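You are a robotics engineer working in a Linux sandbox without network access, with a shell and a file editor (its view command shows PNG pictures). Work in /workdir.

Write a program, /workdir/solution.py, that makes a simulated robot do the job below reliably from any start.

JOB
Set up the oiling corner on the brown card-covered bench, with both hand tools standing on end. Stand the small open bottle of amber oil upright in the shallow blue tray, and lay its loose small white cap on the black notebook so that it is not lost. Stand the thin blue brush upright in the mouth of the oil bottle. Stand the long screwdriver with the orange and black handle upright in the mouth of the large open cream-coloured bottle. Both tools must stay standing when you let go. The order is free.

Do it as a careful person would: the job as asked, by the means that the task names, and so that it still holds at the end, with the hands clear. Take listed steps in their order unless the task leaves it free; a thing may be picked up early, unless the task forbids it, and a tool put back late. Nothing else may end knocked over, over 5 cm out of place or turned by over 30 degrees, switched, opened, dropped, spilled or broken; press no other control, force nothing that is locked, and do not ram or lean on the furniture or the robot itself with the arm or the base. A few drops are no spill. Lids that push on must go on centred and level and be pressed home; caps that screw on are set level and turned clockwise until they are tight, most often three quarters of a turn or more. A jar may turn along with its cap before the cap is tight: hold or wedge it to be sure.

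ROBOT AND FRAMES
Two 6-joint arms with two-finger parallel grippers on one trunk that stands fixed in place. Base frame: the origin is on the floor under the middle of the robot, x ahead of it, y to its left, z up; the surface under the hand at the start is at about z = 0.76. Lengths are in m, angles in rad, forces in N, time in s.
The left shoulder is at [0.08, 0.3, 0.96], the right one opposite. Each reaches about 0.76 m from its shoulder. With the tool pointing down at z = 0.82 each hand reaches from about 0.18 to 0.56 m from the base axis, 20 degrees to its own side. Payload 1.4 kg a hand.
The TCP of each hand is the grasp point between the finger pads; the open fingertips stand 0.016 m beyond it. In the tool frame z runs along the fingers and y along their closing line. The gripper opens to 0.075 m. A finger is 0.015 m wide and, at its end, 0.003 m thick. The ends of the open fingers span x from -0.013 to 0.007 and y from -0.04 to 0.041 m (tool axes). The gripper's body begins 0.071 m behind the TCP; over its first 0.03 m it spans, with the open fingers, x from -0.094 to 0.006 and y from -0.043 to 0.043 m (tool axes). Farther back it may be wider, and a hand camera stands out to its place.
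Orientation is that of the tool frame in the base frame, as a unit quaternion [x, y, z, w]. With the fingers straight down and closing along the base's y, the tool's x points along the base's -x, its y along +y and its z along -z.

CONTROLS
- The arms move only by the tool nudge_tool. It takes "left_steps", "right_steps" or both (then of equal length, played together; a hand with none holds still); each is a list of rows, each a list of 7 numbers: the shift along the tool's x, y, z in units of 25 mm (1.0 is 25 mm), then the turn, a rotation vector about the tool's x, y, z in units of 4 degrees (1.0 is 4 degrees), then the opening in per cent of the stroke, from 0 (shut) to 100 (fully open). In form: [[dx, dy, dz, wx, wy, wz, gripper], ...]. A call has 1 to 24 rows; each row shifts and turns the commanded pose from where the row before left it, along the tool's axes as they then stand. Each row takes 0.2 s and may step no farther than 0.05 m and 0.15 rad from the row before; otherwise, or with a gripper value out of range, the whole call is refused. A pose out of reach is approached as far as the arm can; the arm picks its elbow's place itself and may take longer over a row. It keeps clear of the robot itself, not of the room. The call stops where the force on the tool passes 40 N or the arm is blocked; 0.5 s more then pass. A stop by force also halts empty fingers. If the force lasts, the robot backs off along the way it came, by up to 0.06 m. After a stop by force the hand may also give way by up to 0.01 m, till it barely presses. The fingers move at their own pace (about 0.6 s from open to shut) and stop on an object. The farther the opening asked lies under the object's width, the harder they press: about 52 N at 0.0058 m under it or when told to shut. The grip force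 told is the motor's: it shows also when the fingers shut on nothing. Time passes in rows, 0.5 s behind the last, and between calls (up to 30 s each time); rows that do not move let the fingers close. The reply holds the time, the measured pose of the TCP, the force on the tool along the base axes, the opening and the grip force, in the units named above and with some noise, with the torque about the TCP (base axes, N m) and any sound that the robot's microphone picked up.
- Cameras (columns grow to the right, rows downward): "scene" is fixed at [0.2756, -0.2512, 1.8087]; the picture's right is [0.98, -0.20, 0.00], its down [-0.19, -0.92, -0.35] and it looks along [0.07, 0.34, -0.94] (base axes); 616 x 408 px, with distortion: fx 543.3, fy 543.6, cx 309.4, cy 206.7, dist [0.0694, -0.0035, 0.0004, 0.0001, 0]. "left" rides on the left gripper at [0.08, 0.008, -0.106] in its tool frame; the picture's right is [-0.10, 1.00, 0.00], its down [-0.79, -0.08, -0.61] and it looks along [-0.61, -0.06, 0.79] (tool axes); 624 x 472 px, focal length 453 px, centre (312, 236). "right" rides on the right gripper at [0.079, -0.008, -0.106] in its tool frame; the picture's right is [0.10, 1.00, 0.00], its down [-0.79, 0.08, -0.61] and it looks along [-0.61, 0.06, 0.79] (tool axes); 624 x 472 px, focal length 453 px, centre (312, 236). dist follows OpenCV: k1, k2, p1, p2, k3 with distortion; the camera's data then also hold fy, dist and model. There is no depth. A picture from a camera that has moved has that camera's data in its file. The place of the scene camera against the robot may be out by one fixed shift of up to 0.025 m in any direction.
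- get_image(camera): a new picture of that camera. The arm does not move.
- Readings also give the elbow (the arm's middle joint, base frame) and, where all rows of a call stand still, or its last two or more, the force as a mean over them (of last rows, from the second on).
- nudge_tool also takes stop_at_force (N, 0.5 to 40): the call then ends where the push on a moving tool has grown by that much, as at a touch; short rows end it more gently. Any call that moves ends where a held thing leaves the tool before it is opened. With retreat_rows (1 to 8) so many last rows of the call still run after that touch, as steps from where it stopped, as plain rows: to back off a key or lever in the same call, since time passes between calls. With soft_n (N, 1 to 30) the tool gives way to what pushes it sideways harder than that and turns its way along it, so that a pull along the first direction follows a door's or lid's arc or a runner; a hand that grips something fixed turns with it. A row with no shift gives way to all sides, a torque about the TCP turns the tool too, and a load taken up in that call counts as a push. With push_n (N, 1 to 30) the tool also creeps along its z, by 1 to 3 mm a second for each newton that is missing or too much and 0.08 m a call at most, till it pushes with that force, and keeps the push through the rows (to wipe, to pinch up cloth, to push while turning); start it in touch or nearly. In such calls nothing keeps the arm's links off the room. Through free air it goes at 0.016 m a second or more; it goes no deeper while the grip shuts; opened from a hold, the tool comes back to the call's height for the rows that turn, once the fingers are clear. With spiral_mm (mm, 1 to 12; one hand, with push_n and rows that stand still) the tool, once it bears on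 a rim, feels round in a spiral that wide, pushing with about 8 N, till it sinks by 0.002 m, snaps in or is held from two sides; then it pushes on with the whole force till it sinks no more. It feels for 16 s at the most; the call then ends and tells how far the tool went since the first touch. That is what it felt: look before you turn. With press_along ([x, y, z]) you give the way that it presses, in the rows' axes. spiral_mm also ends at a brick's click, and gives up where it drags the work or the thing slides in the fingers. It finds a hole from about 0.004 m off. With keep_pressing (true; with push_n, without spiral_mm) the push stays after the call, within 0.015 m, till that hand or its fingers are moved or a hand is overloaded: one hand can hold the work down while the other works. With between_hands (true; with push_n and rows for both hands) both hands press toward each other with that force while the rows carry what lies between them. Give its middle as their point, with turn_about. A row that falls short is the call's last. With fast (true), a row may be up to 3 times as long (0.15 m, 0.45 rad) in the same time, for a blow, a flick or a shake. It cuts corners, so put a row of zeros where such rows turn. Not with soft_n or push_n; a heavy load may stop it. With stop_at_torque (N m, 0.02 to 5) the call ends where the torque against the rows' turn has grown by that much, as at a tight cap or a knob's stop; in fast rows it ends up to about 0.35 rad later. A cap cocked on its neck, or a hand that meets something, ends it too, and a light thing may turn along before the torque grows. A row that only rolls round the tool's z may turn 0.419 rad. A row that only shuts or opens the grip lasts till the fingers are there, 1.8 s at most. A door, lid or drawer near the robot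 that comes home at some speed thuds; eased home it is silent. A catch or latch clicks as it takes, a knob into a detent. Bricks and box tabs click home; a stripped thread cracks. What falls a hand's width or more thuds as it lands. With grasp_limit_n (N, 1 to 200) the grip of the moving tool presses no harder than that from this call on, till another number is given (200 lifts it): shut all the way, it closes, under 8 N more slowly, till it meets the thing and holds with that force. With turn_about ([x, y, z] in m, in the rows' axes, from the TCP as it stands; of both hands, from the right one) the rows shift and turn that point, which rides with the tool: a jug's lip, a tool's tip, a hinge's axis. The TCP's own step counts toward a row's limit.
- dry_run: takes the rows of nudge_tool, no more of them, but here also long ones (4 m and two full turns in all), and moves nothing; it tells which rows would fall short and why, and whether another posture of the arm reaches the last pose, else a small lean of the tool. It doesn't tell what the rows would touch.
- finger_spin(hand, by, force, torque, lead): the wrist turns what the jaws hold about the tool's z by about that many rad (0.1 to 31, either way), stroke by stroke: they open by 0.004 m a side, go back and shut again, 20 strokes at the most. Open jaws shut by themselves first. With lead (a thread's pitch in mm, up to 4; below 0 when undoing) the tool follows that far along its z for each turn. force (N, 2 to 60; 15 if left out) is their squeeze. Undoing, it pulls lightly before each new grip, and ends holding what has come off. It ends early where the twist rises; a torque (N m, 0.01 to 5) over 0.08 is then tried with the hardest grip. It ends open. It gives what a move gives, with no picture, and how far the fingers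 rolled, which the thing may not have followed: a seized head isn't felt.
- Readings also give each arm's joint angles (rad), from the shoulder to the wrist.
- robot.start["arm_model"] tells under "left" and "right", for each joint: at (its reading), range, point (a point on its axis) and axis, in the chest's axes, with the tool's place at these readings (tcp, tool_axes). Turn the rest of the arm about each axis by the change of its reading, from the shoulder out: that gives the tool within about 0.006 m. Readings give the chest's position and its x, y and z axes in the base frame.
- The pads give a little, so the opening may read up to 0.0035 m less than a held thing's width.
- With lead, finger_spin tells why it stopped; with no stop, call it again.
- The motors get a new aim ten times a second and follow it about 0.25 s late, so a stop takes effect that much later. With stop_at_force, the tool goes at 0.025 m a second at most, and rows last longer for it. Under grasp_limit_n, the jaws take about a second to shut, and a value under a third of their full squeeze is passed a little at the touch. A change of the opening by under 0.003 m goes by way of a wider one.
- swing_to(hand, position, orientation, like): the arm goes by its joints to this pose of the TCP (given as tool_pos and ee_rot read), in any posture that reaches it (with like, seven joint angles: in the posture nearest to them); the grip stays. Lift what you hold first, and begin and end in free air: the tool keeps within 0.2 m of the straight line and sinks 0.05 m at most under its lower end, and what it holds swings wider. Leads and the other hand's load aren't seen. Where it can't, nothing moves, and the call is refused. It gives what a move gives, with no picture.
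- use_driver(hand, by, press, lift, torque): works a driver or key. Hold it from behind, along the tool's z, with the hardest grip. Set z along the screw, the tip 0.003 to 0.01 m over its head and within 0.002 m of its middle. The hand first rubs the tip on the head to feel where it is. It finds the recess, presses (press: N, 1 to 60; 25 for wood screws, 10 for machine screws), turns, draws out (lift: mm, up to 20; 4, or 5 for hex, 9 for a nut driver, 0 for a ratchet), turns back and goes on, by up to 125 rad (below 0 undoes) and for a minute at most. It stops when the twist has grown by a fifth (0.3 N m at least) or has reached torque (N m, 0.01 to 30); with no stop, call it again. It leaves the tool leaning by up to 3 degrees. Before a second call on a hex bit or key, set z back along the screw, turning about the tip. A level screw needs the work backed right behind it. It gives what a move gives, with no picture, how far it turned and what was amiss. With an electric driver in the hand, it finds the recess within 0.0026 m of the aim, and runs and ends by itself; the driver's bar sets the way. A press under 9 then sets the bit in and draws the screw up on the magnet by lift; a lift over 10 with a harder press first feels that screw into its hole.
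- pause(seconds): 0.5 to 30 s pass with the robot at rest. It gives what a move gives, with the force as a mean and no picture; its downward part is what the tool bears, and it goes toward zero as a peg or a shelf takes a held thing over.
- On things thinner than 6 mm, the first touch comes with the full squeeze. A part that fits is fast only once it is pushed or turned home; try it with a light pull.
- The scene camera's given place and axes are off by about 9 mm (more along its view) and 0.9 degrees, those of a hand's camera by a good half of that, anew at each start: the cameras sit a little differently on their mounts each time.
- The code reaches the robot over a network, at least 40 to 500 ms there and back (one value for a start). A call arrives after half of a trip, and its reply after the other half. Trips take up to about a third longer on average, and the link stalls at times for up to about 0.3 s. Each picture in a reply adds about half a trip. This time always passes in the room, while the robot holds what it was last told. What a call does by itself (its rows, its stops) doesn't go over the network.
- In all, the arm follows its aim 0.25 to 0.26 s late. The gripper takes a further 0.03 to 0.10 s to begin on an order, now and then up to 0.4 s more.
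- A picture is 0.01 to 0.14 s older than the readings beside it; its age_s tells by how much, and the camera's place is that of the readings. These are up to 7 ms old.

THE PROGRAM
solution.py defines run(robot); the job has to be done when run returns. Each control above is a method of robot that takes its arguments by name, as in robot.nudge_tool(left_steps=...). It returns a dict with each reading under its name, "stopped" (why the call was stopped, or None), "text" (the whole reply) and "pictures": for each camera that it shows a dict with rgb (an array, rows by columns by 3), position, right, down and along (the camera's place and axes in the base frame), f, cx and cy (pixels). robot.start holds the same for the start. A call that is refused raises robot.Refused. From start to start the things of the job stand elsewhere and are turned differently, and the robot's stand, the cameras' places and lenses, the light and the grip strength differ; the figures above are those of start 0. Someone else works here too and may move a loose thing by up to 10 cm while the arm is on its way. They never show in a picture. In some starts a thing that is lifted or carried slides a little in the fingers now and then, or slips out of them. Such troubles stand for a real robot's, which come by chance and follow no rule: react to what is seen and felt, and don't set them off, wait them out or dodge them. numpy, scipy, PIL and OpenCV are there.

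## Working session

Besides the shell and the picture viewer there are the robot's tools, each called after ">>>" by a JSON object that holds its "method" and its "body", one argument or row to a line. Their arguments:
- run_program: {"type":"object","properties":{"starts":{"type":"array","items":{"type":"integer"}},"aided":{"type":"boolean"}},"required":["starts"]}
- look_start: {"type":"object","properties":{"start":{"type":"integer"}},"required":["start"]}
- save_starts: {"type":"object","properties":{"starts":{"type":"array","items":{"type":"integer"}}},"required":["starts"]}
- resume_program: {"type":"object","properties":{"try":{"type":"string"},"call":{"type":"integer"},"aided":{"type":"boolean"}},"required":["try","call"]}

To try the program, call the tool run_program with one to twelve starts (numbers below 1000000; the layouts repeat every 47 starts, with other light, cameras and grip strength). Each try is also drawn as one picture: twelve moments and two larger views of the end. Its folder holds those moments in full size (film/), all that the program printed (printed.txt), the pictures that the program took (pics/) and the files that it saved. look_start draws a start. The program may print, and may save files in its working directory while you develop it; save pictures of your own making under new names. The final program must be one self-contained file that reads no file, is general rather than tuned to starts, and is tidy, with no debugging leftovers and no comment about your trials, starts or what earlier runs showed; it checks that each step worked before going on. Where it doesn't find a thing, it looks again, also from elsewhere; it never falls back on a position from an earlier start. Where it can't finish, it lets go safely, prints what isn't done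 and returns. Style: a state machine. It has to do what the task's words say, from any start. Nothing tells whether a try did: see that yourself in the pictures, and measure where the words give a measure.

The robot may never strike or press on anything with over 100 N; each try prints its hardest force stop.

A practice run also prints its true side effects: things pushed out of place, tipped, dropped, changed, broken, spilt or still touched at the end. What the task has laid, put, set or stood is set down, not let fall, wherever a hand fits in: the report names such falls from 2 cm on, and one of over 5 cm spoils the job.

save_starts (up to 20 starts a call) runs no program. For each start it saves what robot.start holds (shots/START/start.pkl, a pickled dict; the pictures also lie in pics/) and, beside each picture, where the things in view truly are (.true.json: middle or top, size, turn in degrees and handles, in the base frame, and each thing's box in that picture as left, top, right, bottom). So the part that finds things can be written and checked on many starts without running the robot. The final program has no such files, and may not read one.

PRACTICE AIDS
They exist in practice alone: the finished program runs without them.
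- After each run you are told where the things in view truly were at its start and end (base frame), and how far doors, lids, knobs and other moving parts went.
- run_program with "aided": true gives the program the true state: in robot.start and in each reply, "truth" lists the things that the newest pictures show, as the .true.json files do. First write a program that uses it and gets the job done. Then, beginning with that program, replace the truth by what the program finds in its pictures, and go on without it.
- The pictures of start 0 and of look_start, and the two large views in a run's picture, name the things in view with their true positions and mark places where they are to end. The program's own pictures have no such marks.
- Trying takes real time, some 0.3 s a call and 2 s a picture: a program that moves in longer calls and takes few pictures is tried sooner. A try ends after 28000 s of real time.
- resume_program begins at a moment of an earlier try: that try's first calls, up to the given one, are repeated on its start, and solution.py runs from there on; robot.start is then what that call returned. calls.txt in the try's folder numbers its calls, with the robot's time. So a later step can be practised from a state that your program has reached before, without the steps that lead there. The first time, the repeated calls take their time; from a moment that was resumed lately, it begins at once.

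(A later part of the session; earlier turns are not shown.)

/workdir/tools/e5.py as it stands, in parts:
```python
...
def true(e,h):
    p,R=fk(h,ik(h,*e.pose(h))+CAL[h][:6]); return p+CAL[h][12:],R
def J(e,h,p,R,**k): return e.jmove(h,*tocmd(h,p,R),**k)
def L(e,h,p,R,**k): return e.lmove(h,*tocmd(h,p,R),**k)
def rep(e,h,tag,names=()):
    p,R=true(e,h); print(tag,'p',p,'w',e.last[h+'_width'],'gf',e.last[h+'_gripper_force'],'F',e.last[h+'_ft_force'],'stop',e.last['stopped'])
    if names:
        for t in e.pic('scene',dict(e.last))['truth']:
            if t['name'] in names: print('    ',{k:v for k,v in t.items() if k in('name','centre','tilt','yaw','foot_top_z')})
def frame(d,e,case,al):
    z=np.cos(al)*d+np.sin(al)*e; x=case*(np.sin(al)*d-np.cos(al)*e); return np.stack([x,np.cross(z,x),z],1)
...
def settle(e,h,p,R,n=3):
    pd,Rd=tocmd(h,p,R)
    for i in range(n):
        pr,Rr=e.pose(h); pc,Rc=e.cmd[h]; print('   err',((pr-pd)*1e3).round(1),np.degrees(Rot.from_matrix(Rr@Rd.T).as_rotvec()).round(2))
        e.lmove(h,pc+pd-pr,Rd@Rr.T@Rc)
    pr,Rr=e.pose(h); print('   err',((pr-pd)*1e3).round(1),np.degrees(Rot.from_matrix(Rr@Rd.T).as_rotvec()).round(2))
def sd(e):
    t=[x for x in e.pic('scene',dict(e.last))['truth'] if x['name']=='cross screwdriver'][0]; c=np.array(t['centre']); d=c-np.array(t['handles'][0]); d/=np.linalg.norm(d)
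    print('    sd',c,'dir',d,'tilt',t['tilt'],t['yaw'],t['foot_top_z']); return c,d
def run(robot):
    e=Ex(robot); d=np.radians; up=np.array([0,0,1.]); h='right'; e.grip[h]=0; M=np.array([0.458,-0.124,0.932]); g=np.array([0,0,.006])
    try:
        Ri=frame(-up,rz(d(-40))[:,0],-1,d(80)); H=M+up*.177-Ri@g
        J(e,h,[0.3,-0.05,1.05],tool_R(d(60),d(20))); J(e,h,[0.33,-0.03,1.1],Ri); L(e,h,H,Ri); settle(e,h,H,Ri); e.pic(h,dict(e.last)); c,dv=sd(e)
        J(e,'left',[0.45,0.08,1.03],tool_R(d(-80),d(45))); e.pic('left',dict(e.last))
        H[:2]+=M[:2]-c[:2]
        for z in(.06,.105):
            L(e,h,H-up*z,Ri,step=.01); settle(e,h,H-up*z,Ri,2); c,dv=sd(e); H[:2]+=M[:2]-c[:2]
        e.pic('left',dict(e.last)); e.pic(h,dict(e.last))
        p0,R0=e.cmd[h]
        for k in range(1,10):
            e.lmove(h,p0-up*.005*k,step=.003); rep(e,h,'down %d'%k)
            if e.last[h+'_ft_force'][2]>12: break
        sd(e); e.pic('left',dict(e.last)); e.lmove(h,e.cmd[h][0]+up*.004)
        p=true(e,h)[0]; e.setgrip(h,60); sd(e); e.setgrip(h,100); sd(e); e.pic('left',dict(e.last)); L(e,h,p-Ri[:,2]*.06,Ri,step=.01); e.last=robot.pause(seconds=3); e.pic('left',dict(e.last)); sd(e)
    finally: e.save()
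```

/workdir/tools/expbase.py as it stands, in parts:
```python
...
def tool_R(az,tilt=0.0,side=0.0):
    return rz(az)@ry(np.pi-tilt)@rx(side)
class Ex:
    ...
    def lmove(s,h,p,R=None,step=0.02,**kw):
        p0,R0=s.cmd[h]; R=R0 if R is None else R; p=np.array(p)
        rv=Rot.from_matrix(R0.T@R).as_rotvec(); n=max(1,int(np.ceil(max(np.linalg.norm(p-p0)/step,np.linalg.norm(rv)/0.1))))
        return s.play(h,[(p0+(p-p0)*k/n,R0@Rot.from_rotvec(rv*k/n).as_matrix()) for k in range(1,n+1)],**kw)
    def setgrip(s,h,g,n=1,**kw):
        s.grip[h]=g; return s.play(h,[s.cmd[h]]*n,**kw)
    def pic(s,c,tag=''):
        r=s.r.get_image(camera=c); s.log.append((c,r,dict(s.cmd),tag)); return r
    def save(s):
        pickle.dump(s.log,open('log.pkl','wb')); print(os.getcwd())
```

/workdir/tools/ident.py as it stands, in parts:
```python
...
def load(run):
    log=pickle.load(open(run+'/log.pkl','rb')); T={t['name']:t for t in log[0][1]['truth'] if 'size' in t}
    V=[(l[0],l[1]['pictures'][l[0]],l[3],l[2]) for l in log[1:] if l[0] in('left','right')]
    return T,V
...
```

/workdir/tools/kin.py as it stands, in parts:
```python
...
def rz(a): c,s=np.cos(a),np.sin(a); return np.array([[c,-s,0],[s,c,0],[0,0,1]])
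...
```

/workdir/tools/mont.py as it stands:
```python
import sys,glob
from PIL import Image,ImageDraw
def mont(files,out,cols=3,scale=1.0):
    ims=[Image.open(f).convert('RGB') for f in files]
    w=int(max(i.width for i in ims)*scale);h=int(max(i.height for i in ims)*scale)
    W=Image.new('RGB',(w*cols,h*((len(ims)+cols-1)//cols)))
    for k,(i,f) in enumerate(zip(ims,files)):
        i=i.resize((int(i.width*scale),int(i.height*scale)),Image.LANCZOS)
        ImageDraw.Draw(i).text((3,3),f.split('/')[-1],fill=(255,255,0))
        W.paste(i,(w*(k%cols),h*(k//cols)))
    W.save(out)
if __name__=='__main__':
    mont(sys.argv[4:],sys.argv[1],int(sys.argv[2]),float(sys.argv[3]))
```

View /workdir/runs/007_start0/film.png

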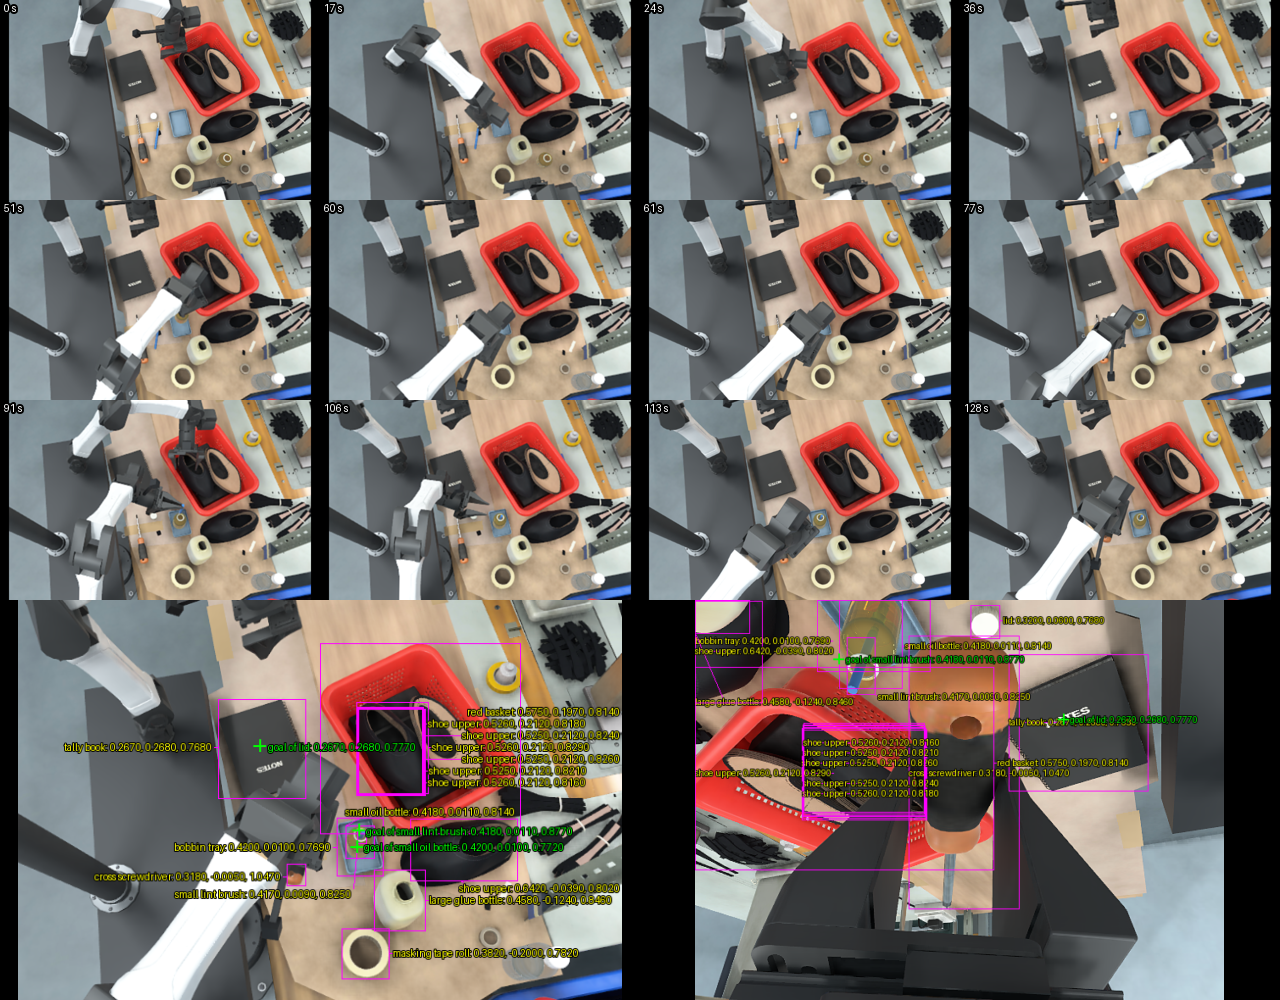

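```bash
cd /workdir/tools; python - <<'E'
s=open('e5.py').read()
i=s.index('def run(robot)')
s=s[:i]+'''def run(robot):
    e=Ex(robot); d=np.radians; up=np.array([0,0,1.]); h='right'; e.grip[h]=0; M=np.array([0.458,-0.124,0.932]); g=np.array([0,0,.006])
    try:
        Ri=frame(-up,rz(d(90))[:,0],-1,d(79)); H=M+up*.175-Ri@g
        assert J(e,h,[0.36,-0.1,1.08],tool_R(d(75),d(45)))
        assert J(e,h,H+[-.03,0,.01],Ri); L(e,h,H,Ri); settle(e,h,H,Ri); e.pic(h,dict(e.last)); c,dv=sd(e)
        assert J(e,'left',[0.45,0.1,1.03],tool_R(d(-80),d(45))); e.pic('left',dict(e.last))
        H[:2]+=M[:2]-(c+dv*.1)[:2]
        for z in(0,.03,.06,.105):
            L(e,h,H-up*z,Ri,step=.01); settle(e,h,H-up*z,Ri,2); c,dv=sd(e); H[:2]+=M[:2]-(c+dv*(c[2]-.932))[:2]
        e.pic('left',dict(e.last)); e.pic(h,dict(e.last))
        p0,R0=e.cmd[h]
        for k in range(1,12):
            e.lmove(h,p0-up*.005*k,step=.003); rep(e,h,'down %d'%k)
            if e.last[h+'_ft_force'][2]>12: break
        sd(e); e.pic('left',dict(e.last)); e.lmove(h,e.cmd[h][0]+up*.006)
        p=true(e,h)[0]; e.setgrip(h,60); sd(e); e.setgrip(h,100); sd(e); e.pic('left',dict(e.last)); L(e,h,p-Ri[:,2]*.05,Ri,step=.01); e.last=robot.pause(seconds=3); e.pic('left',dict(e.last)); sd(e)
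    finally: e.save()
'''
open('e6.py','w').write(s)
E
cat kin.py expbase.py expcol.py e6.py > ../solution.py
```

```text
(no output)
```

>>> {"method": "resume_program", "body": {
  "try": "007_start0",
  "call": 95,
  "aided": true
}}

```text
start 0: the program ran to its end; ended at 181 s after 51 calls; force stops 0; side effects: none; picture: runs/009_start0/film.png
truly, at the start (base frame, m): small oil bottle middle [0.551, -0.172, 0.809], turned -110.0 degrees; bobbin tray middle [0.42, 0.01, 0.769], turned 90.0 degrees; small lint brush middle [0.319, -0.022, 0.767], turned 71.0 degrees; cross screwdriver middle [0.25, -0.02, 0.777], turned 90.0 degrees; large glue bottle middle [0.458, -0.124, 0.846], turned 98.0 degrees; lid middle [0.32, 0.06, 0.768], turned 90.0 degrees; tally book middle [0.267, 0.268, 0.768], turned -172.0 degrees; masking tape roll middle [0.382, -0.2, 0.782], turned 90.0 degrees; shoe upper middle [0.528, 0.211, 0.829], its own corners [[0.536, 0.293, 0.813], [0.472, 0.272, 0.814], [0.517, 0.112, 0.813], [0.594, 0.137, 0.811]], 100% lying open; shoe upper middle [0.527, 0.211, 0.826], its own corners [[0.536, 0.293, 0.811], [0.472, 0.272, 0.81], [0.517, 0.112, 0.81], [0.593, 0.137, 0.809]], 100% lying open; shoe upper middle [0.527, 0.211, 0.824], its own corners [[0.536, 0.293, 0.807], [0.472, 0.272, 0.808], [0.517, 0.112, 0.807], [0.593, 0.137, 0.807]], 100% lying open; shoe upper middle [0.527, 0.211, 0.821], its own corners [[0.536, 0.293, 0.805], [0.472, 0.272, 0.805], [0.517, 0.112, 0.804], [0.593, 0.137, 0.804]], 100% lying open; shoe upper middle [0.528, 0.211, 0.818], its own corners [[0.536, 0.293, 0.802], [0.472, 0.272, 0.802], [0.518, 0.112, 0.802], [0.593, 0.137, 0.802]], 100% lying open; shoe upper middle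 [0.528, 0.211, 0.816], its own corners [[0.536, 0.293, 0.8], [0.473, 0.272, 0.8], [0.518, 0.112, 0.8], [0.593, 0.137, 0.8]], 100% lying open; red basket middle [0.577, 0.196, 0.814], turned 108.0 degrees; black insole board pack middle [0.577, 0.196, 0.782], turned 108.0 degrees
truly, at the end (base frame, m): small oil bottle middle [0.418, 0.011, 0.814], turned -92.0 degrees; bobbin tray middle [0.42, 0.01, 0.769], turned 90.0 degrees; small lint brush middle [0.417, 0.009, 0.825], turned 150.0 degrees; cross screwdriver middle [0.46, -0.122, 0.929], turned 50.0 degrees; large glue bottle middle [0.459, -0.123, 0.846], turned 98.0 degrees; lid middle [0.32, 0.06, 0.768], turned 90.0 degrees; tally book middle [0.267, 0.268, 0.768], turned -172.0 degrees; lid middle [0.662, -0.273, 0.945], turned 90.0 degrees; masking tape roll middle [0.382, -0.2, 0.782], turned 90.0 degrees; shoe upper middle [0.526, 0.212, 0.829], its own corners [[0.536, 0.294, 0.813], [0.471, 0.275, 0.814], [0.514, 0.114, 0.813], [0.591, 0.138, 0.811]], 100% lying open; shoe upper middle [0.525, 0.212, 0.826], its own corners [[0.535, 0.294, 0.811], [0.471, 0.274, 0.81], [0.514, 0.114, 0.81], [0.59, 0.138, 0.809]], 100% lying open; shoe upper middle [0.525, 0.212, 0.824], its own corners [[0.535, 0.294, 0.808], [0.471, 0.275, 0.808], [0.514, 0.114, 0.807], [0.59, 0.138, 0.807]], 100% lying open; shoe upper middle [0.525, 0.212, 0.821], its own corners [[0.535, 0.294, 0.805], [0.471, 0.275, 0.805], [0.514, 0.114, 0.804], [0.59, 0.138, 0.804]], 100% lying open; shoe upper middle [0.526, 0.212, 0.818], its own corners [[0.535, 0.294, 0.802], [0.471, 0.275, 0.802], [0.514, 0.114, 0.802], [0.59, 0.138, 0.802]], 100% lying open; shoe upper middle [0.526, 0.212, 0.816], its own corners [[0.535, 0.294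, 0.8], [0.472, 0.275, 0.8], [0.514, 0.113, 0.8], [0.59, 0.138, 0.8]], 100% lying open; water bottle middle [0.662, -0.273, 0.855], turned 90.0 degrees
   err [ 1.2  0.5 -3. ] [-0.99 -0.37 -0.32]
   err [ 0.3  0.5 -1.1] [-0.2   0.57 -0.12]
   err [-0.3  0.   0.3] [ 0.09 -0.16  0.12]
   err [-0.1 -0.2  0.3] [ 0.03 -0.22  0.06]
    sd [ 0.46  -0.117  1.056] dir [ 0.035   0.07   -0.9969] tilt 94 66.0 [0.953, 1.159]
   err [ 1.8  0.8 -1.2] [-0.25 -0.02 -0.03]
   err [ 2.2  0.3 -1.2] [-0.25 -0.14 -0.14]
   err [-1.9 -0.9 -0.2] [-0.21 -0.86  0.21]
    sd [ 0.453 -0.135  1.057] dir [ 0.0179  0.0179 -0.9997] tilt 91 34.0 [0.954, 1.16]
   err [ 4.6 -1.7 -3.9] [-0.39  0.04 -0.44]
   err [ 0.3 -0.6 -3.3] [-0.46  0.82 -0.1 ]
   err [ 1.4 -0.3 -1.5] [-0.18 -0.27 -0.06]
    sd [ 0.46  -0.128  1.025] dir [ 0.  0. -1.] tilt 91 56.0 [0.922, 1.127]
   err [ 3.1 -2.   2.3] [-0.33 -0.78 -0.5 ]
   err [ 0.7 -0.2 -3.9] [-0.24  0.28 -0.12]
   err [ 0.8  0.  -4.9] [-0.28  0.9  -0.34]
    sd [ 0.458 -0.124  0.991] dir [ 0.  0. -1.] tilt 91 129.0 [0.889, 1.094]
   err [ 3.1 -0.1  3. ] [-0.39 -0.95 -0.44]
   err [-0.7  0.1 -4.3] [-0.35  0.53  0.09]
   err [ 0.1 -0.9 -3.7] [-0.22  0.51 -0.25]
    sd [ 0.458 -0.123  0.947] dir [-0.0175  0.0175 -0.9997] tilt 91 104.0 [0.845, 1.05]
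down 1 p [ 0.4533 -0.1319  0.9987] w 0.0311 gf 46.7 F [-1.6, 1.2, 0.5] stop None
down 2 p [ 0.4539 -0.1324  0.9946] w 0.0311 gf 47.5 F [2.1, -0.7, 0.2] stop None
down 3 p [ 0.454  -0.1317  0.9891] w 0.0311 gf 46.8 F [0.2, -0.5, 1.7] stop None
down 4 p [ 0.4539 -0.1317  0.984 ] w 0.0311 gf 46.9 F [0.7, -0.2, 0.5] stop None
down 5 p [ 0.4539 -0.1321  0.9821] w 0.0311 gf 46.2 F [-1.8, 1.2, 1.7] stop None
down 6 p [ 0.4555 -0.132   0.9816] w 0.0311 gf 46.5 F [0.6, -0.3, 1.8] stop None
down 7 p [ 0.455  -0.1318  0.981 ] w 0.0311 gf 47.2 F [0.8, -0.1, 2.0] stop None
down 8 p [ 0.4564 -0.1329  0.9806] w 0.0311 gf 46.8 F [-0.7, 0.0, 3.2] stop None
down 9 p [ 0.4576 -0.1326  0.9801] w 0.0311 gf 46.5 F [0.4, -0.8, 4.3] stop None
down 10 p [ 0.4579 -0.1336  0.9791] w 0.0311 gf 47.0 F [-3.5, 1.7, 5.3] stop None
down 11 p [ 0.4584 -0.1335  0.9786] w 0.0311 gf 46.5 F [-0.1, -0.4, 5.9] stop None
    sd [ 0.467 -0.12   0.93 ] dir [ 0.0532  0.1064 -0.9929] tilt 97 68.0 [0.827, 1.034]
    sd [ 0.46  -0.122  0.929] dir [ 0.1057  0.1233 -0.9867] tilt 98 50.0 [0.825, 1.034]
    sd [ 0.46  -0.122  0.929] dir [ 0.1057  0.1233 -0.9867] tilt 98 50.0 [0.825, 1.034]
    sd [ 0.46  -0.122  0.929] dir [ 0.1057  0.1233 -0.9867] tilt 98 50.0 [0.825, 1.034]
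/workdir/runs/009_start0
```

```bash
cd /workdir; ls runs/009_start0/pics | grep png | tail -22 | tr '\n' ' '; python tools/mont.py viz/a.png 3 0.8 $(ls runs/009_start0/pics/1*_{left,right}.png | sort | tail -7)
```

```text
125_right.png 126_scene.png 128_left.png 132_scene.png 136_scene.png 140_scene.png 144_scene.png 145_left.png 146_right.png 159_scene.png 160_left.png 163_scene.png 165_scene.png 166_left.png 169_left.png 170_scene.png 
```

View /workdir/viz/a.png

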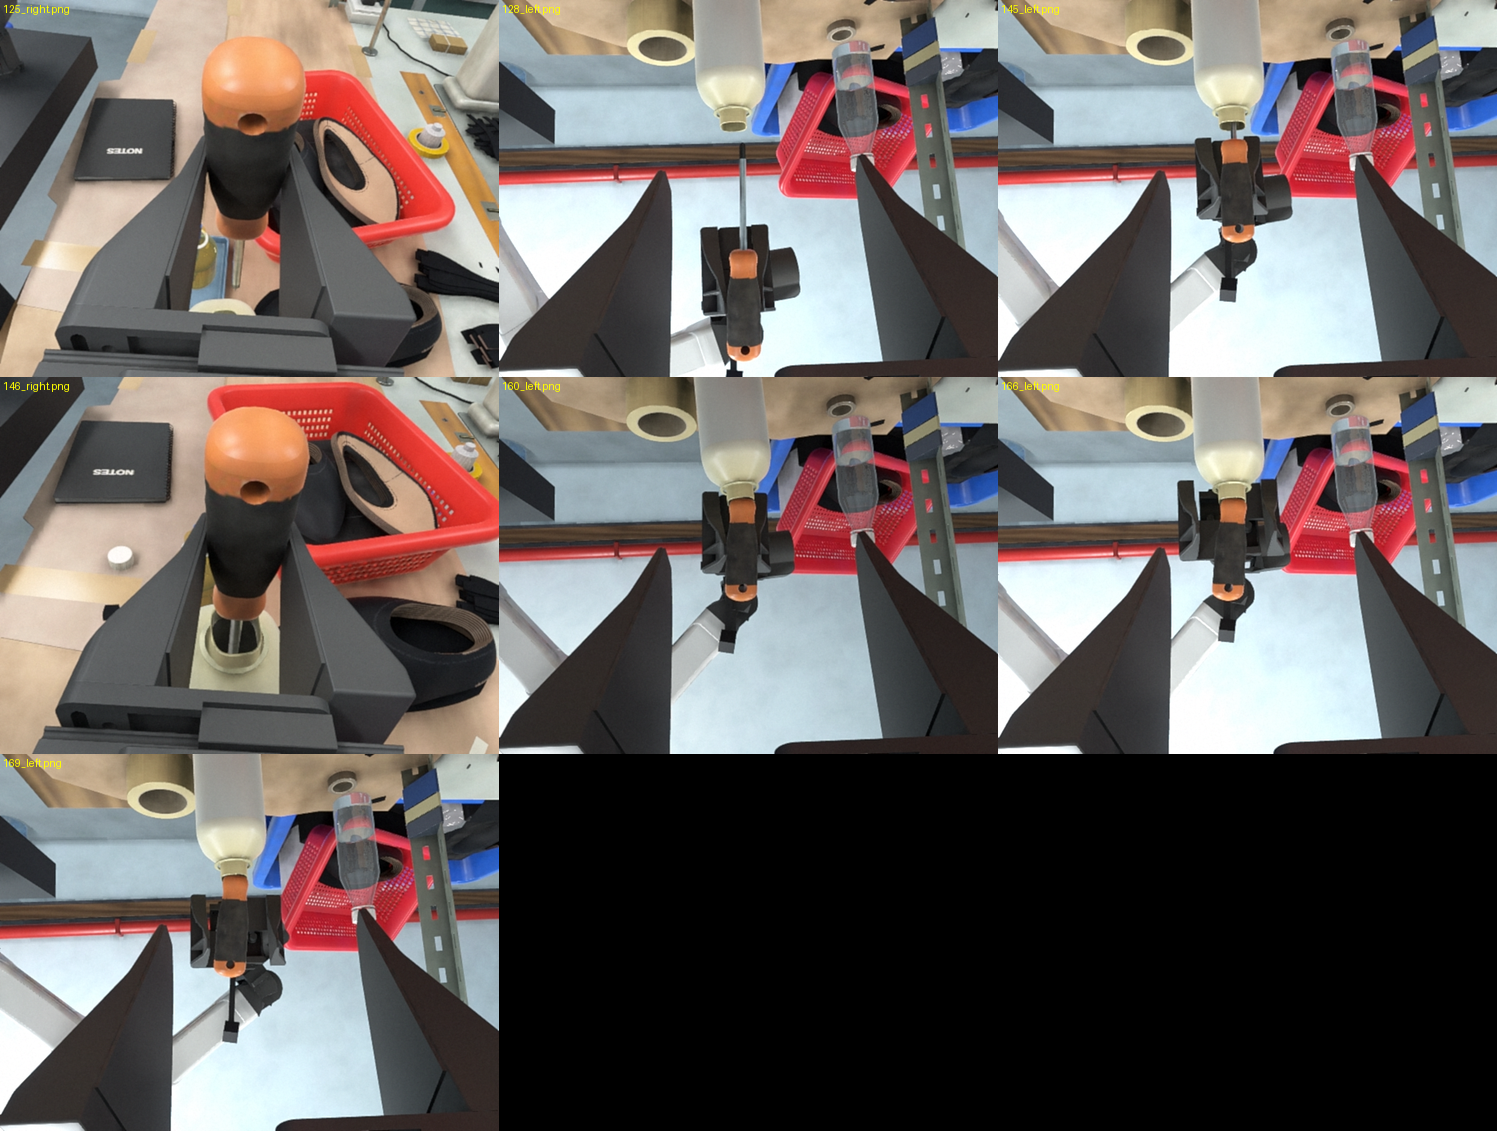

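```bash
cd /workdir
sed -n 140,150p runs/009_start0/calls.txt; python - <<'E'
import json
d=json.load(open('shots/0/pics/000_scene.true.json'))
print(d.keys())
for t in d['things']:
    if 'shoe' not in t['name']: print(t)
E
cd tools; python - <<'E'
s=open('e5.py').read()
i=s.index('def run(robot)')
s=s[:i]+'''def sd(e,tag=''):
    T={x['name']:x for x in e.r.get_image(camera='scene')['truth']}; t=T['cross screwdriver']; c=np.array(t['centre']); d=c-np.array(t['handles'][0]); d/=np.linalg.norm(d)
    if tag: print(tag,'sd',c,'dir',d,'tilt',t['tilt'],t['yaw'],t['foot_top_z'],'bottle',T.get('large glue bottle',{}).get('centre'))
    return c,d
def run(robot):
    e=Ex(robot); d=np.radians; up=np.array([0,0,1.]); h='right'; e.grip[h]=0; M=np.array([0.458,-0.124,0.932])
    for off,zr in(((0,0),.931),((0,0),.936),((0,.003),.931),((.003,0),.931),((0,-.005),.931),((-.005,0),.932),((0,0),.930)):
        for it in range(4):
            c,dv=sd(e); p,R=e.cmd[h]; Q=Rot.from_rotvec(.7*np.cross(dv,-up)).as_matrix(); tgt=np.r_[M[:2]+off,.942 if it<2 else .5*(c[2]+zr) if it==2 else zr]
            e.lmove(h,c+Q@(p-c)+.8*(tgt-c),Q@R,step=.003)
        for it in range(4):
            c,dv=sd(e)
            if c[2]<zr+.0005: break
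            e.lmove(h,e.cmd[h][0]-up*.0015)
        sd(e,'set %s %s'%(off,zr)); e.setgrip(h,70); e.last=robot.pause(seconds=2); sd(e,'   released')
        e.setgrip(h,0); e.lmove(h,e.cmd[h][0]+up*.015,step=.004)
'''
open('e7.py','w').write(s)
E
cat kin.py expbase.py expcol.py e7.py > ../solution.py
```

```text
140 174.4 s nudge_tool
141 174.6 s get_image
142 174.9 s get_image
143 176.8 s nudge_tool
144 180.5 s pause
145 180.7 s get_image
146 181.0 s get_image
dict_keys(['time_s', 'things'])
{'name': 'small oil bottle', 'centre': [0.551, -0.172, 0.809], 'size': [0.052, 0.052, 0.098], 'yaw': -110.0, 'tilt': 0, 'foot_top_z': [0.76, 0.858], 'box': [423, 310, 456, 342]}
{'name': 'bobbin tray', 'centre': [0.42, 0.01, 0.769], 'size': [0.11, 0.075, 0.016], 'yaw': 90.0, 'tilt': 0, 'foot_top_z': [0.761, 0.777], 'box': [325, 222, 372, 281]}
{'name': 'small lint brush', 'centre': [0.319, -0.022, 0.767], 'size': [0.111, 0.009, 0.009], 'yaw': 71.0, 'tilt': 2, 'foot_top_z': [0.76, 0.774], 'box': [296, 249, 308, 304]}
{'name': 'cross screwdriver', 'centre': [0.25, -0.02, 0.777], 'size': [0.204, 0.034, 0.031], 'yaw': 90.0, 'tilt': 2, 'foot_top_z': [0.759, 0.795], 'handles': [[0.25, -0.077, 0.775]], 'box': [259, 233, 284, 334]}
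{'name': 'large glue bottle', 'centre': [0.458, -0.124, 0.846], 'size': [0.088, 0.07, 0.172], 'yaw': 98.0, 'tilt': 0, 'foot_top_z': [0.76, 0.932], 'box': [363, 275, 415, 337]}
{'name': 'lid', 'centre': [0.32, 0.06, 0.768], 'size': [0.028, 0.028, 0.014], 'yaw': 90.0, 'tilt': 0, 'foot_top_z': [0.761, 0.775], 'box': [288, 230, 302, 244]}
{'name': 'tally book', 'centre': [0.267, 0.268, 0.768], 'size': [0.155, 0.21, 0.013], 'yaw': -172.0, 'tilt': 0, 'foot_top_z': [0.761, 0.774], 'box': [204, 101, 301, 207]}
{'name': 'masking tape roll', 'centre': [0.382, -0.2, 0.782], 'size': [0.086, 0.086, 0.045], 'yaw': 90.0, 'tilt': 0, 'foot_top_z': [0.76, 0.805], 'box': [330, 335, 378, 386]}
{'name': 'red basket', 'centre': [0.577, 0.196, 0.814], 'size': [0.36, 0.28, 0.107], 'yaw': 108.0, 'tilt': 0, 'foot_top_z': [0.761, 0.868], 'box': [309, 44, 512, 238]}
{'name': 'black insole board pack', 'centre': [0.577, 0.196, 0.782], 'size': [0.25, 0.17, 0.034], 'yaw': 108.0, 'tilt': 0, 'foot_top_z': [0.765, 0.799], 'box': [338, 88, 455, 220]}
```

>>> {"method": "resume_program", "body": {
  "try": "009_start0",
  "call": 146,
  "aided": true
}}

```text
start 0: the program ran to its end; ended at 365 s after 174 calls; force stops 0; side effects: glue bottle tipped; glue bottle was pushed out of place; picture: runs/010_start0/film.png
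truly, at the start (base frame, m): small oil bottle middle [0.551, -0.172, 0.809], turned -110.0 degrees; bobbin tray middle [0.42, 0.01, 0.769], turned 90.0 degrees; small lint brush middle [0.319, -0.022, 0.767], turned 71.0 degrees; cross screwdriver middle [0.25, -0.02, 0.777], turned 90.0 degrees; large glue bottle middle [0.458, -0.124, 0.846], turned 98.0 degrees; lid middle [0.32, 0.06, 0.768], turned 90.0 degrees; tally book middle [0.267, 0.268, 0.768], turned -172.0 degrees; masking tape roll middle [0.382, -0.2, 0.782], turned 90.0 degrees; shoe upper middle [0.528, 0.211, 0.829], its own corners [[0.536, 0.293, 0.813], [0.472, 0.272, 0.814], [0.517, 0.112, 0.813], [0.594, 0.137, 0.811]], 100% lying open; shoe upper middle [0.527, 0.211, 0.826], its own corners [[0.536, 0.293, 0.811], [0.472, 0.272, 0.81], [0.517, 0.112, 0.81], [0.593, 0.137, 0.809]], 100% lying open; shoe upper middle [0.527, 0.211, 0.824], its own corners [[0.536, 0.293, 0.807], [0.472, 0.272, 0.808], [0.517, 0.112, 0.807], [0.593, 0.137, 0.807]], 100% lying open; shoe upper middle [0.527, 0.211, 0.821], its own corners [[0.536, 0.293, 0.805], [0.472, 0.272, 0.805], [0.517, 0.112, 0.804], [0.593, 0.137, 0.804]], 100% lying open; shoe upper middle [0.528, 0.211, 0.818], its own corners [[0.536, 0.293, 0.802], [0.472, 0.272, 0.802], [0.518, 0.112, 0.802], [0.593, 0.137, 0.802]], 100% lying open; shoe upper middle [0.528, 0.211, 0.816], its own corners [[0.536, 0.293, 0.8], [0.473, 0.272, 0.8], [0.518, 0.112, 0.8], [0.593, 0.137, 0.8]], 100% lying open; red basket middle [0.577, 0.196, 0.814], turned 108.0 degrees; black insole board pack middle [0.577, 0.196, 0.782], turned 108.0 degrees
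truly, at the end (base frame, m): small oil bottle middle [0.418, 0.011, 0.814], turned -92.0 degrees; bobbin tray middle [0.42, 0.01, 0.769], turned 90.0 degrees; small lint brush middle [0.417, 0.009, 0.825], turned 150.0 degrees; cross screwdriver middle [0.472, -0.173, 0.773], turned 88.0 degrees; large glue bottle middle [0.372, -0.116, 0.795], turned 103.0 degrees; lid middle [0.32, 0.06, 0.768], turned 90.0 degrees; tally book middle [0.267, 0.268, 0.768], turned -172.0 degrees; shoe upper middle [0.526, 0.212, 0.829], its own corners [[0.536, 0.294, 0.813], [0.471, 0.275, 0.814], [0.514, 0.114, 0.813], [0.591, 0.138, 0.811]], 100% lying open; shoe upper middle [0.525, 0.212, 0.826], its own corners [[0.535, 0.294, 0.811], [0.471, 0.274, 0.81], [0.514, 0.114, 0.81], [0.59, 0.138, 0.809]], 100% lying open; shoe upper middle [0.525, 0.212, 0.824], its own corners [[0.535, 0.294, 0.808], [0.471, 0.275, 0.808], [0.514, 0.114, 0.807], [0.59, 0.138, 0.807]], 100% lying open; shoe upper middle [0.525, 0.212, 0.821], its own corners [[0.535, 0.294, 0.805], [0.471, 0.275, 0.805], [0.514, 0.114, 0.804], [0.59, 0.138, 0.804]], 100% lying open; shoe upper middle [0.526, 0.212, 0.818], its own corners [[0.535, 0.294, 0.802], [0.471, 0.275, 0.802], [0.514, 0.114, 0.802], [0.59, 0.138, 0.802]], 100% lying open; shoe upper middle [0.526, 0.212, 0.816], its own corners [[0.535, 0.294, 0.8], [0.472, 0.275, 0.8], [0.514, 0.113, 0.8], [0.59, 0.138, 0.8]], 100% lying open; red basket middle [0.575, 0.197, 0.814], turned 107.0 degrees; shoe upper middle [0.634, 0.196, 0.821], its own corners [[0.586, 0.257, 0.843], [0.646, 0.279, 0.827], [0.698, 0.121, 0.829], [0.623, 0.096, 0.833]], 100% lying open; black insole board pack middle [0.575, 0.197, 0.782], turned 107.0 degrees
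set (0, 0) 0.931 sd [ 0.472 -0.173  0.773] dir [ 0.0356  0.9979 -0.0535] tilt 79 88.0 [0.747, 0.798] bottle [0.372, -0.116, 0.795]
   released sd [ 0.472 -0.173  0.773] dir [ 0.0356  0.9979 -0.0535] tilt 79 88.0 [0.747, 0.798] bottle [0.372, -0.116, 0.795]
set (0, 0) 0.936 sd [ 0.472 -0.173  0.773] dir [ 0.0356  0.9979 -0.0535] tilt 79 88.0 [0.747, 0.798] bottle [0.372, -0.116, 0.795]
   released sd [ 0.472 -0.173  0.773] dir [ 0.0356  0.9979 -0.0535] tilt 79 88.0 [0.747, 0.798] bottle [0.372, -0.116, 0.795]
set (0, 0.003) 0.931 sd [ 0.472 -0.173  0.773] dir [ 0.0356  0.9979 -0.0535] tilt 79 88.0 [0.747, 0.798] bottle [0.372, -0.116, 0.795]
   released sd [ 0.472 -0.173  0.773] dir [ 0.0356  0.9979 -0.0535] tilt 79 88.0 [0.747, 0.798] bottle [0.372, -0.116, 0.795]
set (0.003, 0) 0.931 sd [ 0.472 -0.173  0.773] dir [ 0.0356  0.9979 -0.0535] tilt 79 88.0 [0.747, 0.798] bottle [0.372, -0.116, 0.795]
   released sd [ 0.472 -0.173  0.773] dir [ 0.0356  0.9979 -0.0535] tilt 79 88.0 [0.747, 0.798] bottle [0.372, -0.116, 0.795]
set (0, -0.005) 0.931 sd [ 0.472 -0.173  0.773] dir [ 0.0356  0.9979 -0.0535] tilt 79 88.0 [0.747, 0.798] bottle [0.372, -0.116, 0.795]
   released sd [ 0.472 -0.173  0.773] dir [ 0.0356  0.9979 -0.0535] tilt 79 88.0 [0.747, 0.798] bottle [0.372, -0.116, 0.795]
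set (-0.005, 0) 0.932 sd [ 0.472 -0.173  0.773] dir [ 0.0356  0.9979 -0.0535] tilt 79 88.0 [0.747, 0.798] bottle [0.372, -0.116, 0.795]
   released sd [ 0.472 -0.173  0.773] dir [ 0.0356  0.9979 -0.0535] tilt 79 88.0 [0.747, 0.798] bottle [0.372, -0.116, 0.795]
set (0, 0) 0.93 sd [ 0.472 -0.173  0.773] dir [ 0.0356  0.9979 -0.0535] tilt 79 88.0 [0.747, 0.798] bottle [0.372, -0.116, 0.795]
   released sd [ 0.472 -0.173  0.773] dir [ 0.0356  0.9979 -0.0535] tilt 79 88.0 [0.747, 0.798] bottle [0.372, -0.116, 0.795]
```

```bash
cd /workdir; sed -n 116,126p runs/009_start0/calls.txt; cd tools; python - <<'E'
s=open('e7.py').read()
s=s.replace("c,dv=sd(e); p,R=e.cmd[h];","c,dv=sd(e); assert .028<e.last[h+'_width']<.035 and np.linalg.norm(c-M)<.03 and dv[2]<-.95; p,R=e.cmd[h];")
open('e7.py','w').write(s)
E
cat kin.py expbase.py expcol.py e7.py > ../solution.py
```

```text
116 153.5 s nudge_tool
117 153.7 s get_image
118 155.5 s nudge_tool
119 156.4 s nudge_tool
120 157.3 s nudge_tool
121 157.5 s get_image
122 157.8 s get_image
123 158.1 s get_image
124 159.2 s nudge_tool
125 160.3 s nudge_tool
126 161.4 s nudge_tool
```

>>> {"method": "resume_program", "body": {
  "try": "009_start0",
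  "call": 123,
  "aided": true
}}

```text
start 0: the program crashed; ended at 172 s after 18 calls; force stops 0; side effects: glue bottle tipped; screwdriver on the floor; glue bottle was pushed out of place; picture: runs/011_start0/film.png
truly, at the start (base frame, m): small oil bottle middle [0.551, -0.172, 0.809], turned -110.0 degrees; bobbin tray middle [0.42, 0.01, 0.769], turned 90.0 degrees; small lint brush middle [0.319, -0.022, 0.767], turned 71.0 degrees; cross screwdriver middle [0.25, -0.02, 0.777], turned 90.0 degrees; large glue bottle middle [0.458, -0.124, 0.846], turned 98.0 degrees; lid middle [0.32, 0.06, 0.768], turned 90.0 degrees; tally book middle [0.267, 0.268, 0.768], turned -172.0 degrees; masking tape roll middle [0.382, -0.2, 0.782], turned 90.0 degrees; shoe upper middle [0.528, 0.211, 0.829], its own corners [[0.536, 0.293, 0.813], [0.472, 0.272, 0.814], [0.517, 0.112, 0.813], [0.594, 0.137, 0.811]], 100% lying open; shoe upper middle [0.527, 0.211, 0.826], its own corners [[0.536, 0.293, 0.811], [0.472, 0.272, 0.81], [0.517, 0.112, 0.81], [0.593, 0.137, 0.809]], 100% lying open; shoe upper middle [0.527, 0.211, 0.824], its own corners [[0.536, 0.293, 0.807], [0.472, 0.272, 0.808], [0.517, 0.112, 0.807], [0.593, 0.137, 0.807]], 100% lying open; shoe upper middle [0.527, 0.211, 0.821], its own corners [[0.536, 0.293, 0.805], [0.472, 0.272, 0.805], [0.517, 0.112, 0.804], [0.593, 0.137, 0.804]], 100% lying open; shoe upper middle [0.528, 0.211, 0.818], its own corners [[0.536, 0.293, 0.802], [0.472, 0.272, 0.802], [0.518, 0.112, 0.802], [0.593, 0.137, 0.802]], 100% lying open; shoe upper middle [0.528, 0.211, 0.816], its own corners [[0.536, 0.293, 0.8], [0.473, 0.272, 0.8], [0.518, 0.112, 0.8], [0.593, 0.137, 0.8]], 100% lying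 open; red basket middle [0.577, 0.196, 0.814], turned 108.0 degrees; black insole board pack middle [0.577, 0.196, 0.782], turned 108.0 degrees
truly, at the end (base frame, m): small oil bottle middle [0.418, 0.011, 0.814], turned -92.0 degrees; bobbin tray middle [0.42, 0.01, 0.769], turned 90.0 degrees; small lint brush middle [0.417, 0.01, 0.825], turned 152.0 degrees; large glue bottle middle [0.373, -0.114, 0.795], turned 101.0 degrees; lid middle [0.32, 0.06, 0.768], turned 90.0 degrees; tally book middle [0.267, 0.268, 0.768], turned -172.0 degrees; masking tape roll middle [0.382, -0.202, 0.782], turned 90.0 degrees; shoe upper middle [0.526, 0.212, 0.829], its own corners [[0.536, 0.294, 0.813], [0.471, 0.275, 0.814], [0.514, 0.114, 0.813], [0.591, 0.138, 0.811]], 100% lying open; shoe upper middle [0.525, 0.212, 0.826], its own corners [[0.535, 0.294, 0.811], [0.471, 0.274, 0.81], [0.514, 0.114, 0.81], [0.59, 0.138, 0.809]], 100% lying open; shoe upper middle [0.525, 0.212, 0.824], its own corners [[0.535, 0.294, 0.808], [0.471, 0.275, 0.808], [0.514, 0.114, 0.807], [0.59, 0.138, 0.807]], 100% lying open; shoe upper middle [0.525, 0.212, 0.821], its own corners [[0.535, 0.294, 0.805], [0.471, 0.275, 0.805], [0.514, 0.114, 0.804], [0.59, 0.138, 0.804]], 100% lying open; shoe upper middle [0.526, 0.212, 0.818], its own corners [[0.535, 0.294, 0.802], [0.471, 0.275, 0.802], [0.514, 0.114, 0.802], [0.59, 0.138, 0.802]], 100% lying open; lid middle [0.662, -0.273, 0.945], turned 90.0 degrees; shoe upper middle [0.526, 0.212, 0.816], its own corners [[0.535, 0.294, 0.8], [0.472, 0.275, 0.8], [0.514, 0.113, 0.8], [0.59, 0.138, 0.8]], 100% lying open; shoe upper middle [0.642, -0.039, 0.802], its own corners [[0.719, -0.064, 0.776], [0.711, 0.004, 0.777], [0.546, -0.008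, 0.789], [0.556, -0.089, 0.786]], 98% lying open; red basket middle [0.575, 0.197, 0.814], turned 107.0 degrees
set (0, 0) 0.931 sd [ 0.458 -0.124  0.93 ] dir [ 0.  0. -1.] tilt 90 65.0 [0.828, 1.032] bottle [0.374, -0.115, 0.795]
   released sd [ 0.55  -0.555  0.015] dir [-0.7246  0.6892  0.    ] tilt 22 137.0 [-0.006, 0.036] bottle [0.373, -0.114, 0.795]
Traceback (most recent call last):
  File "solution.py", line 163, in run
    c,dv=sd(e); assert .028<e.last[h+'_width']<.035 and np.linalg.norm(c-M)<.03 and dv[2]<-.95; p,R=e.cmd[h]; Q=Rot.from_rotvec(.7*np.cross(dv,-up)).as_matrix(); tgt=np.r_[M[:2]+off,.942 if it<2 else .5*(c[2]+zr) if it==2 else zr]
                       ^^^^^^^^^^^^^^^^^^^^^^^^^^^^^^^^^^^^^^^^^^^^^^^^^^^^^^^^^^^^^^^^^^^^^^^
AssertionError
```

View /workdir/runs/011_start0/film.png

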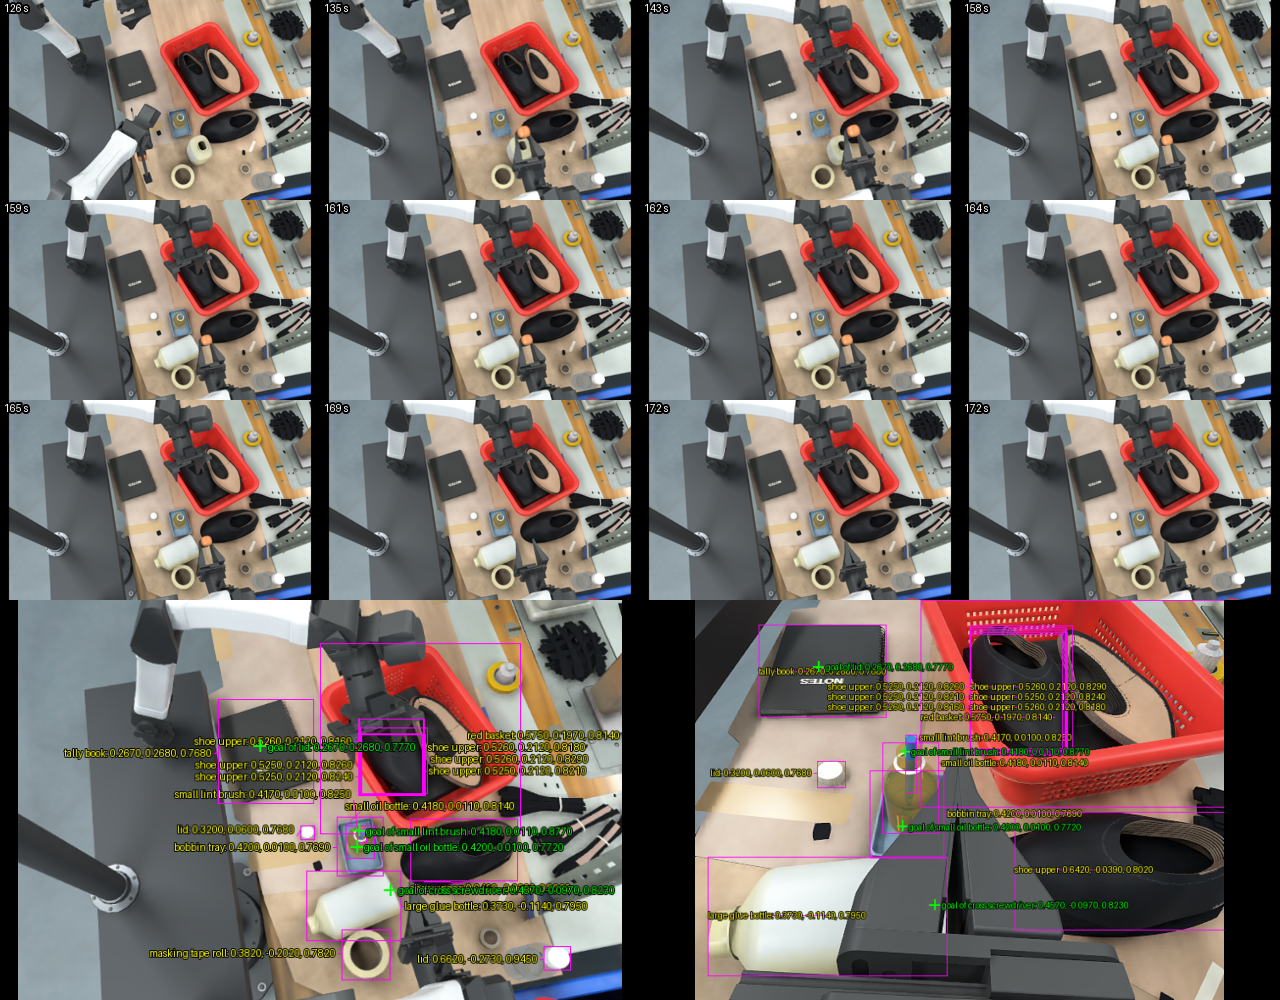

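```bash
cd /workdir; tail -22 runs/011_start0/calls.txt; ls runs/011_start0/pics runs/011_start0/film | tr '\n' ' '
```

```text
120 157.0 s nudge_tool
121 157.2 s get_image
122 157.5 s get_image
123 157.8 s get_image
124 158.1 s get_image
125 159.2 s nudge_tool
126 159.4 s get_image
127 160.4 s nudge_tool
128 160.6 s get_image
129 161.7 s nudge_tool
130 162.0 s get_image
131 163.4 s nudge_tool
132 163.6 s get_image
133 164.6 s nudge_tool
134 164.8 s get_image
135 165.1 s get_image
136 166.2 s nudge_tool
137 168.9 s pause
138 169.2 s get_image
139 170.6 s nudge_tool
140 172.1 s nudge_tool
141 172.3 s get_image
runs/011_start0/film: 00_126s.png 01_135s.png 02_143s.png 03_158s.png 04_159s.png 05_161s.png 06_162s.png 07_164s.png 08_165s.png 09_169s.png 10_172s.png 11_172s.png  runs/011_start0/pics: 149_right.json 149_right.png 150_scene.json 150_scene.png 152_scene.json 152_scene.png 154_scene.json 154_scene.png 156_scene.json 156_scene.png 158_scene.json 158_scene.png 160_scene.json 160_scene.png 161_scene.json 161_scene.png 164_scene.json 164_scene.png 167_scene.json 167_scene.png 
```

```bash
cd /workdir; cd tools; python - <<'E'
s=open('e7.py').read()
pre='''    g=np.array([0,0,.006]); Ri=frame(-up,rz(d(90))[:,0],-1,d(79)); H=M+up*.175-Ri@g
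    assert J(e,h,[0.36,-0.1,1.08],tool_R(d(75),d(45)))
    assert J(e,h,H+[-.03,0,.01],Ri); L(e,h,H,Ri); settle(e,h,H,Ri); c,dv=sd(e)
    H[:2]+=M[:2]-(c+dv*.1)[:2]
    for z in(0,.03,.06,.105):
        L(e,h,H-up*z,Ri,step=.01); settle(e,h,H-up*z,Ri,1); c,dv=sd(e); H[:2]+=M[:2]-(c+dv*(c[2]-.932))[:2]
'''
s=s.replace("    for off,zr in",pre+"    for off,zr in")
open('e7.py','w').write(s)
E
cat kin.py expbase.py expcol.py e7.py > ../solution.py
```

```text
(no output)
```

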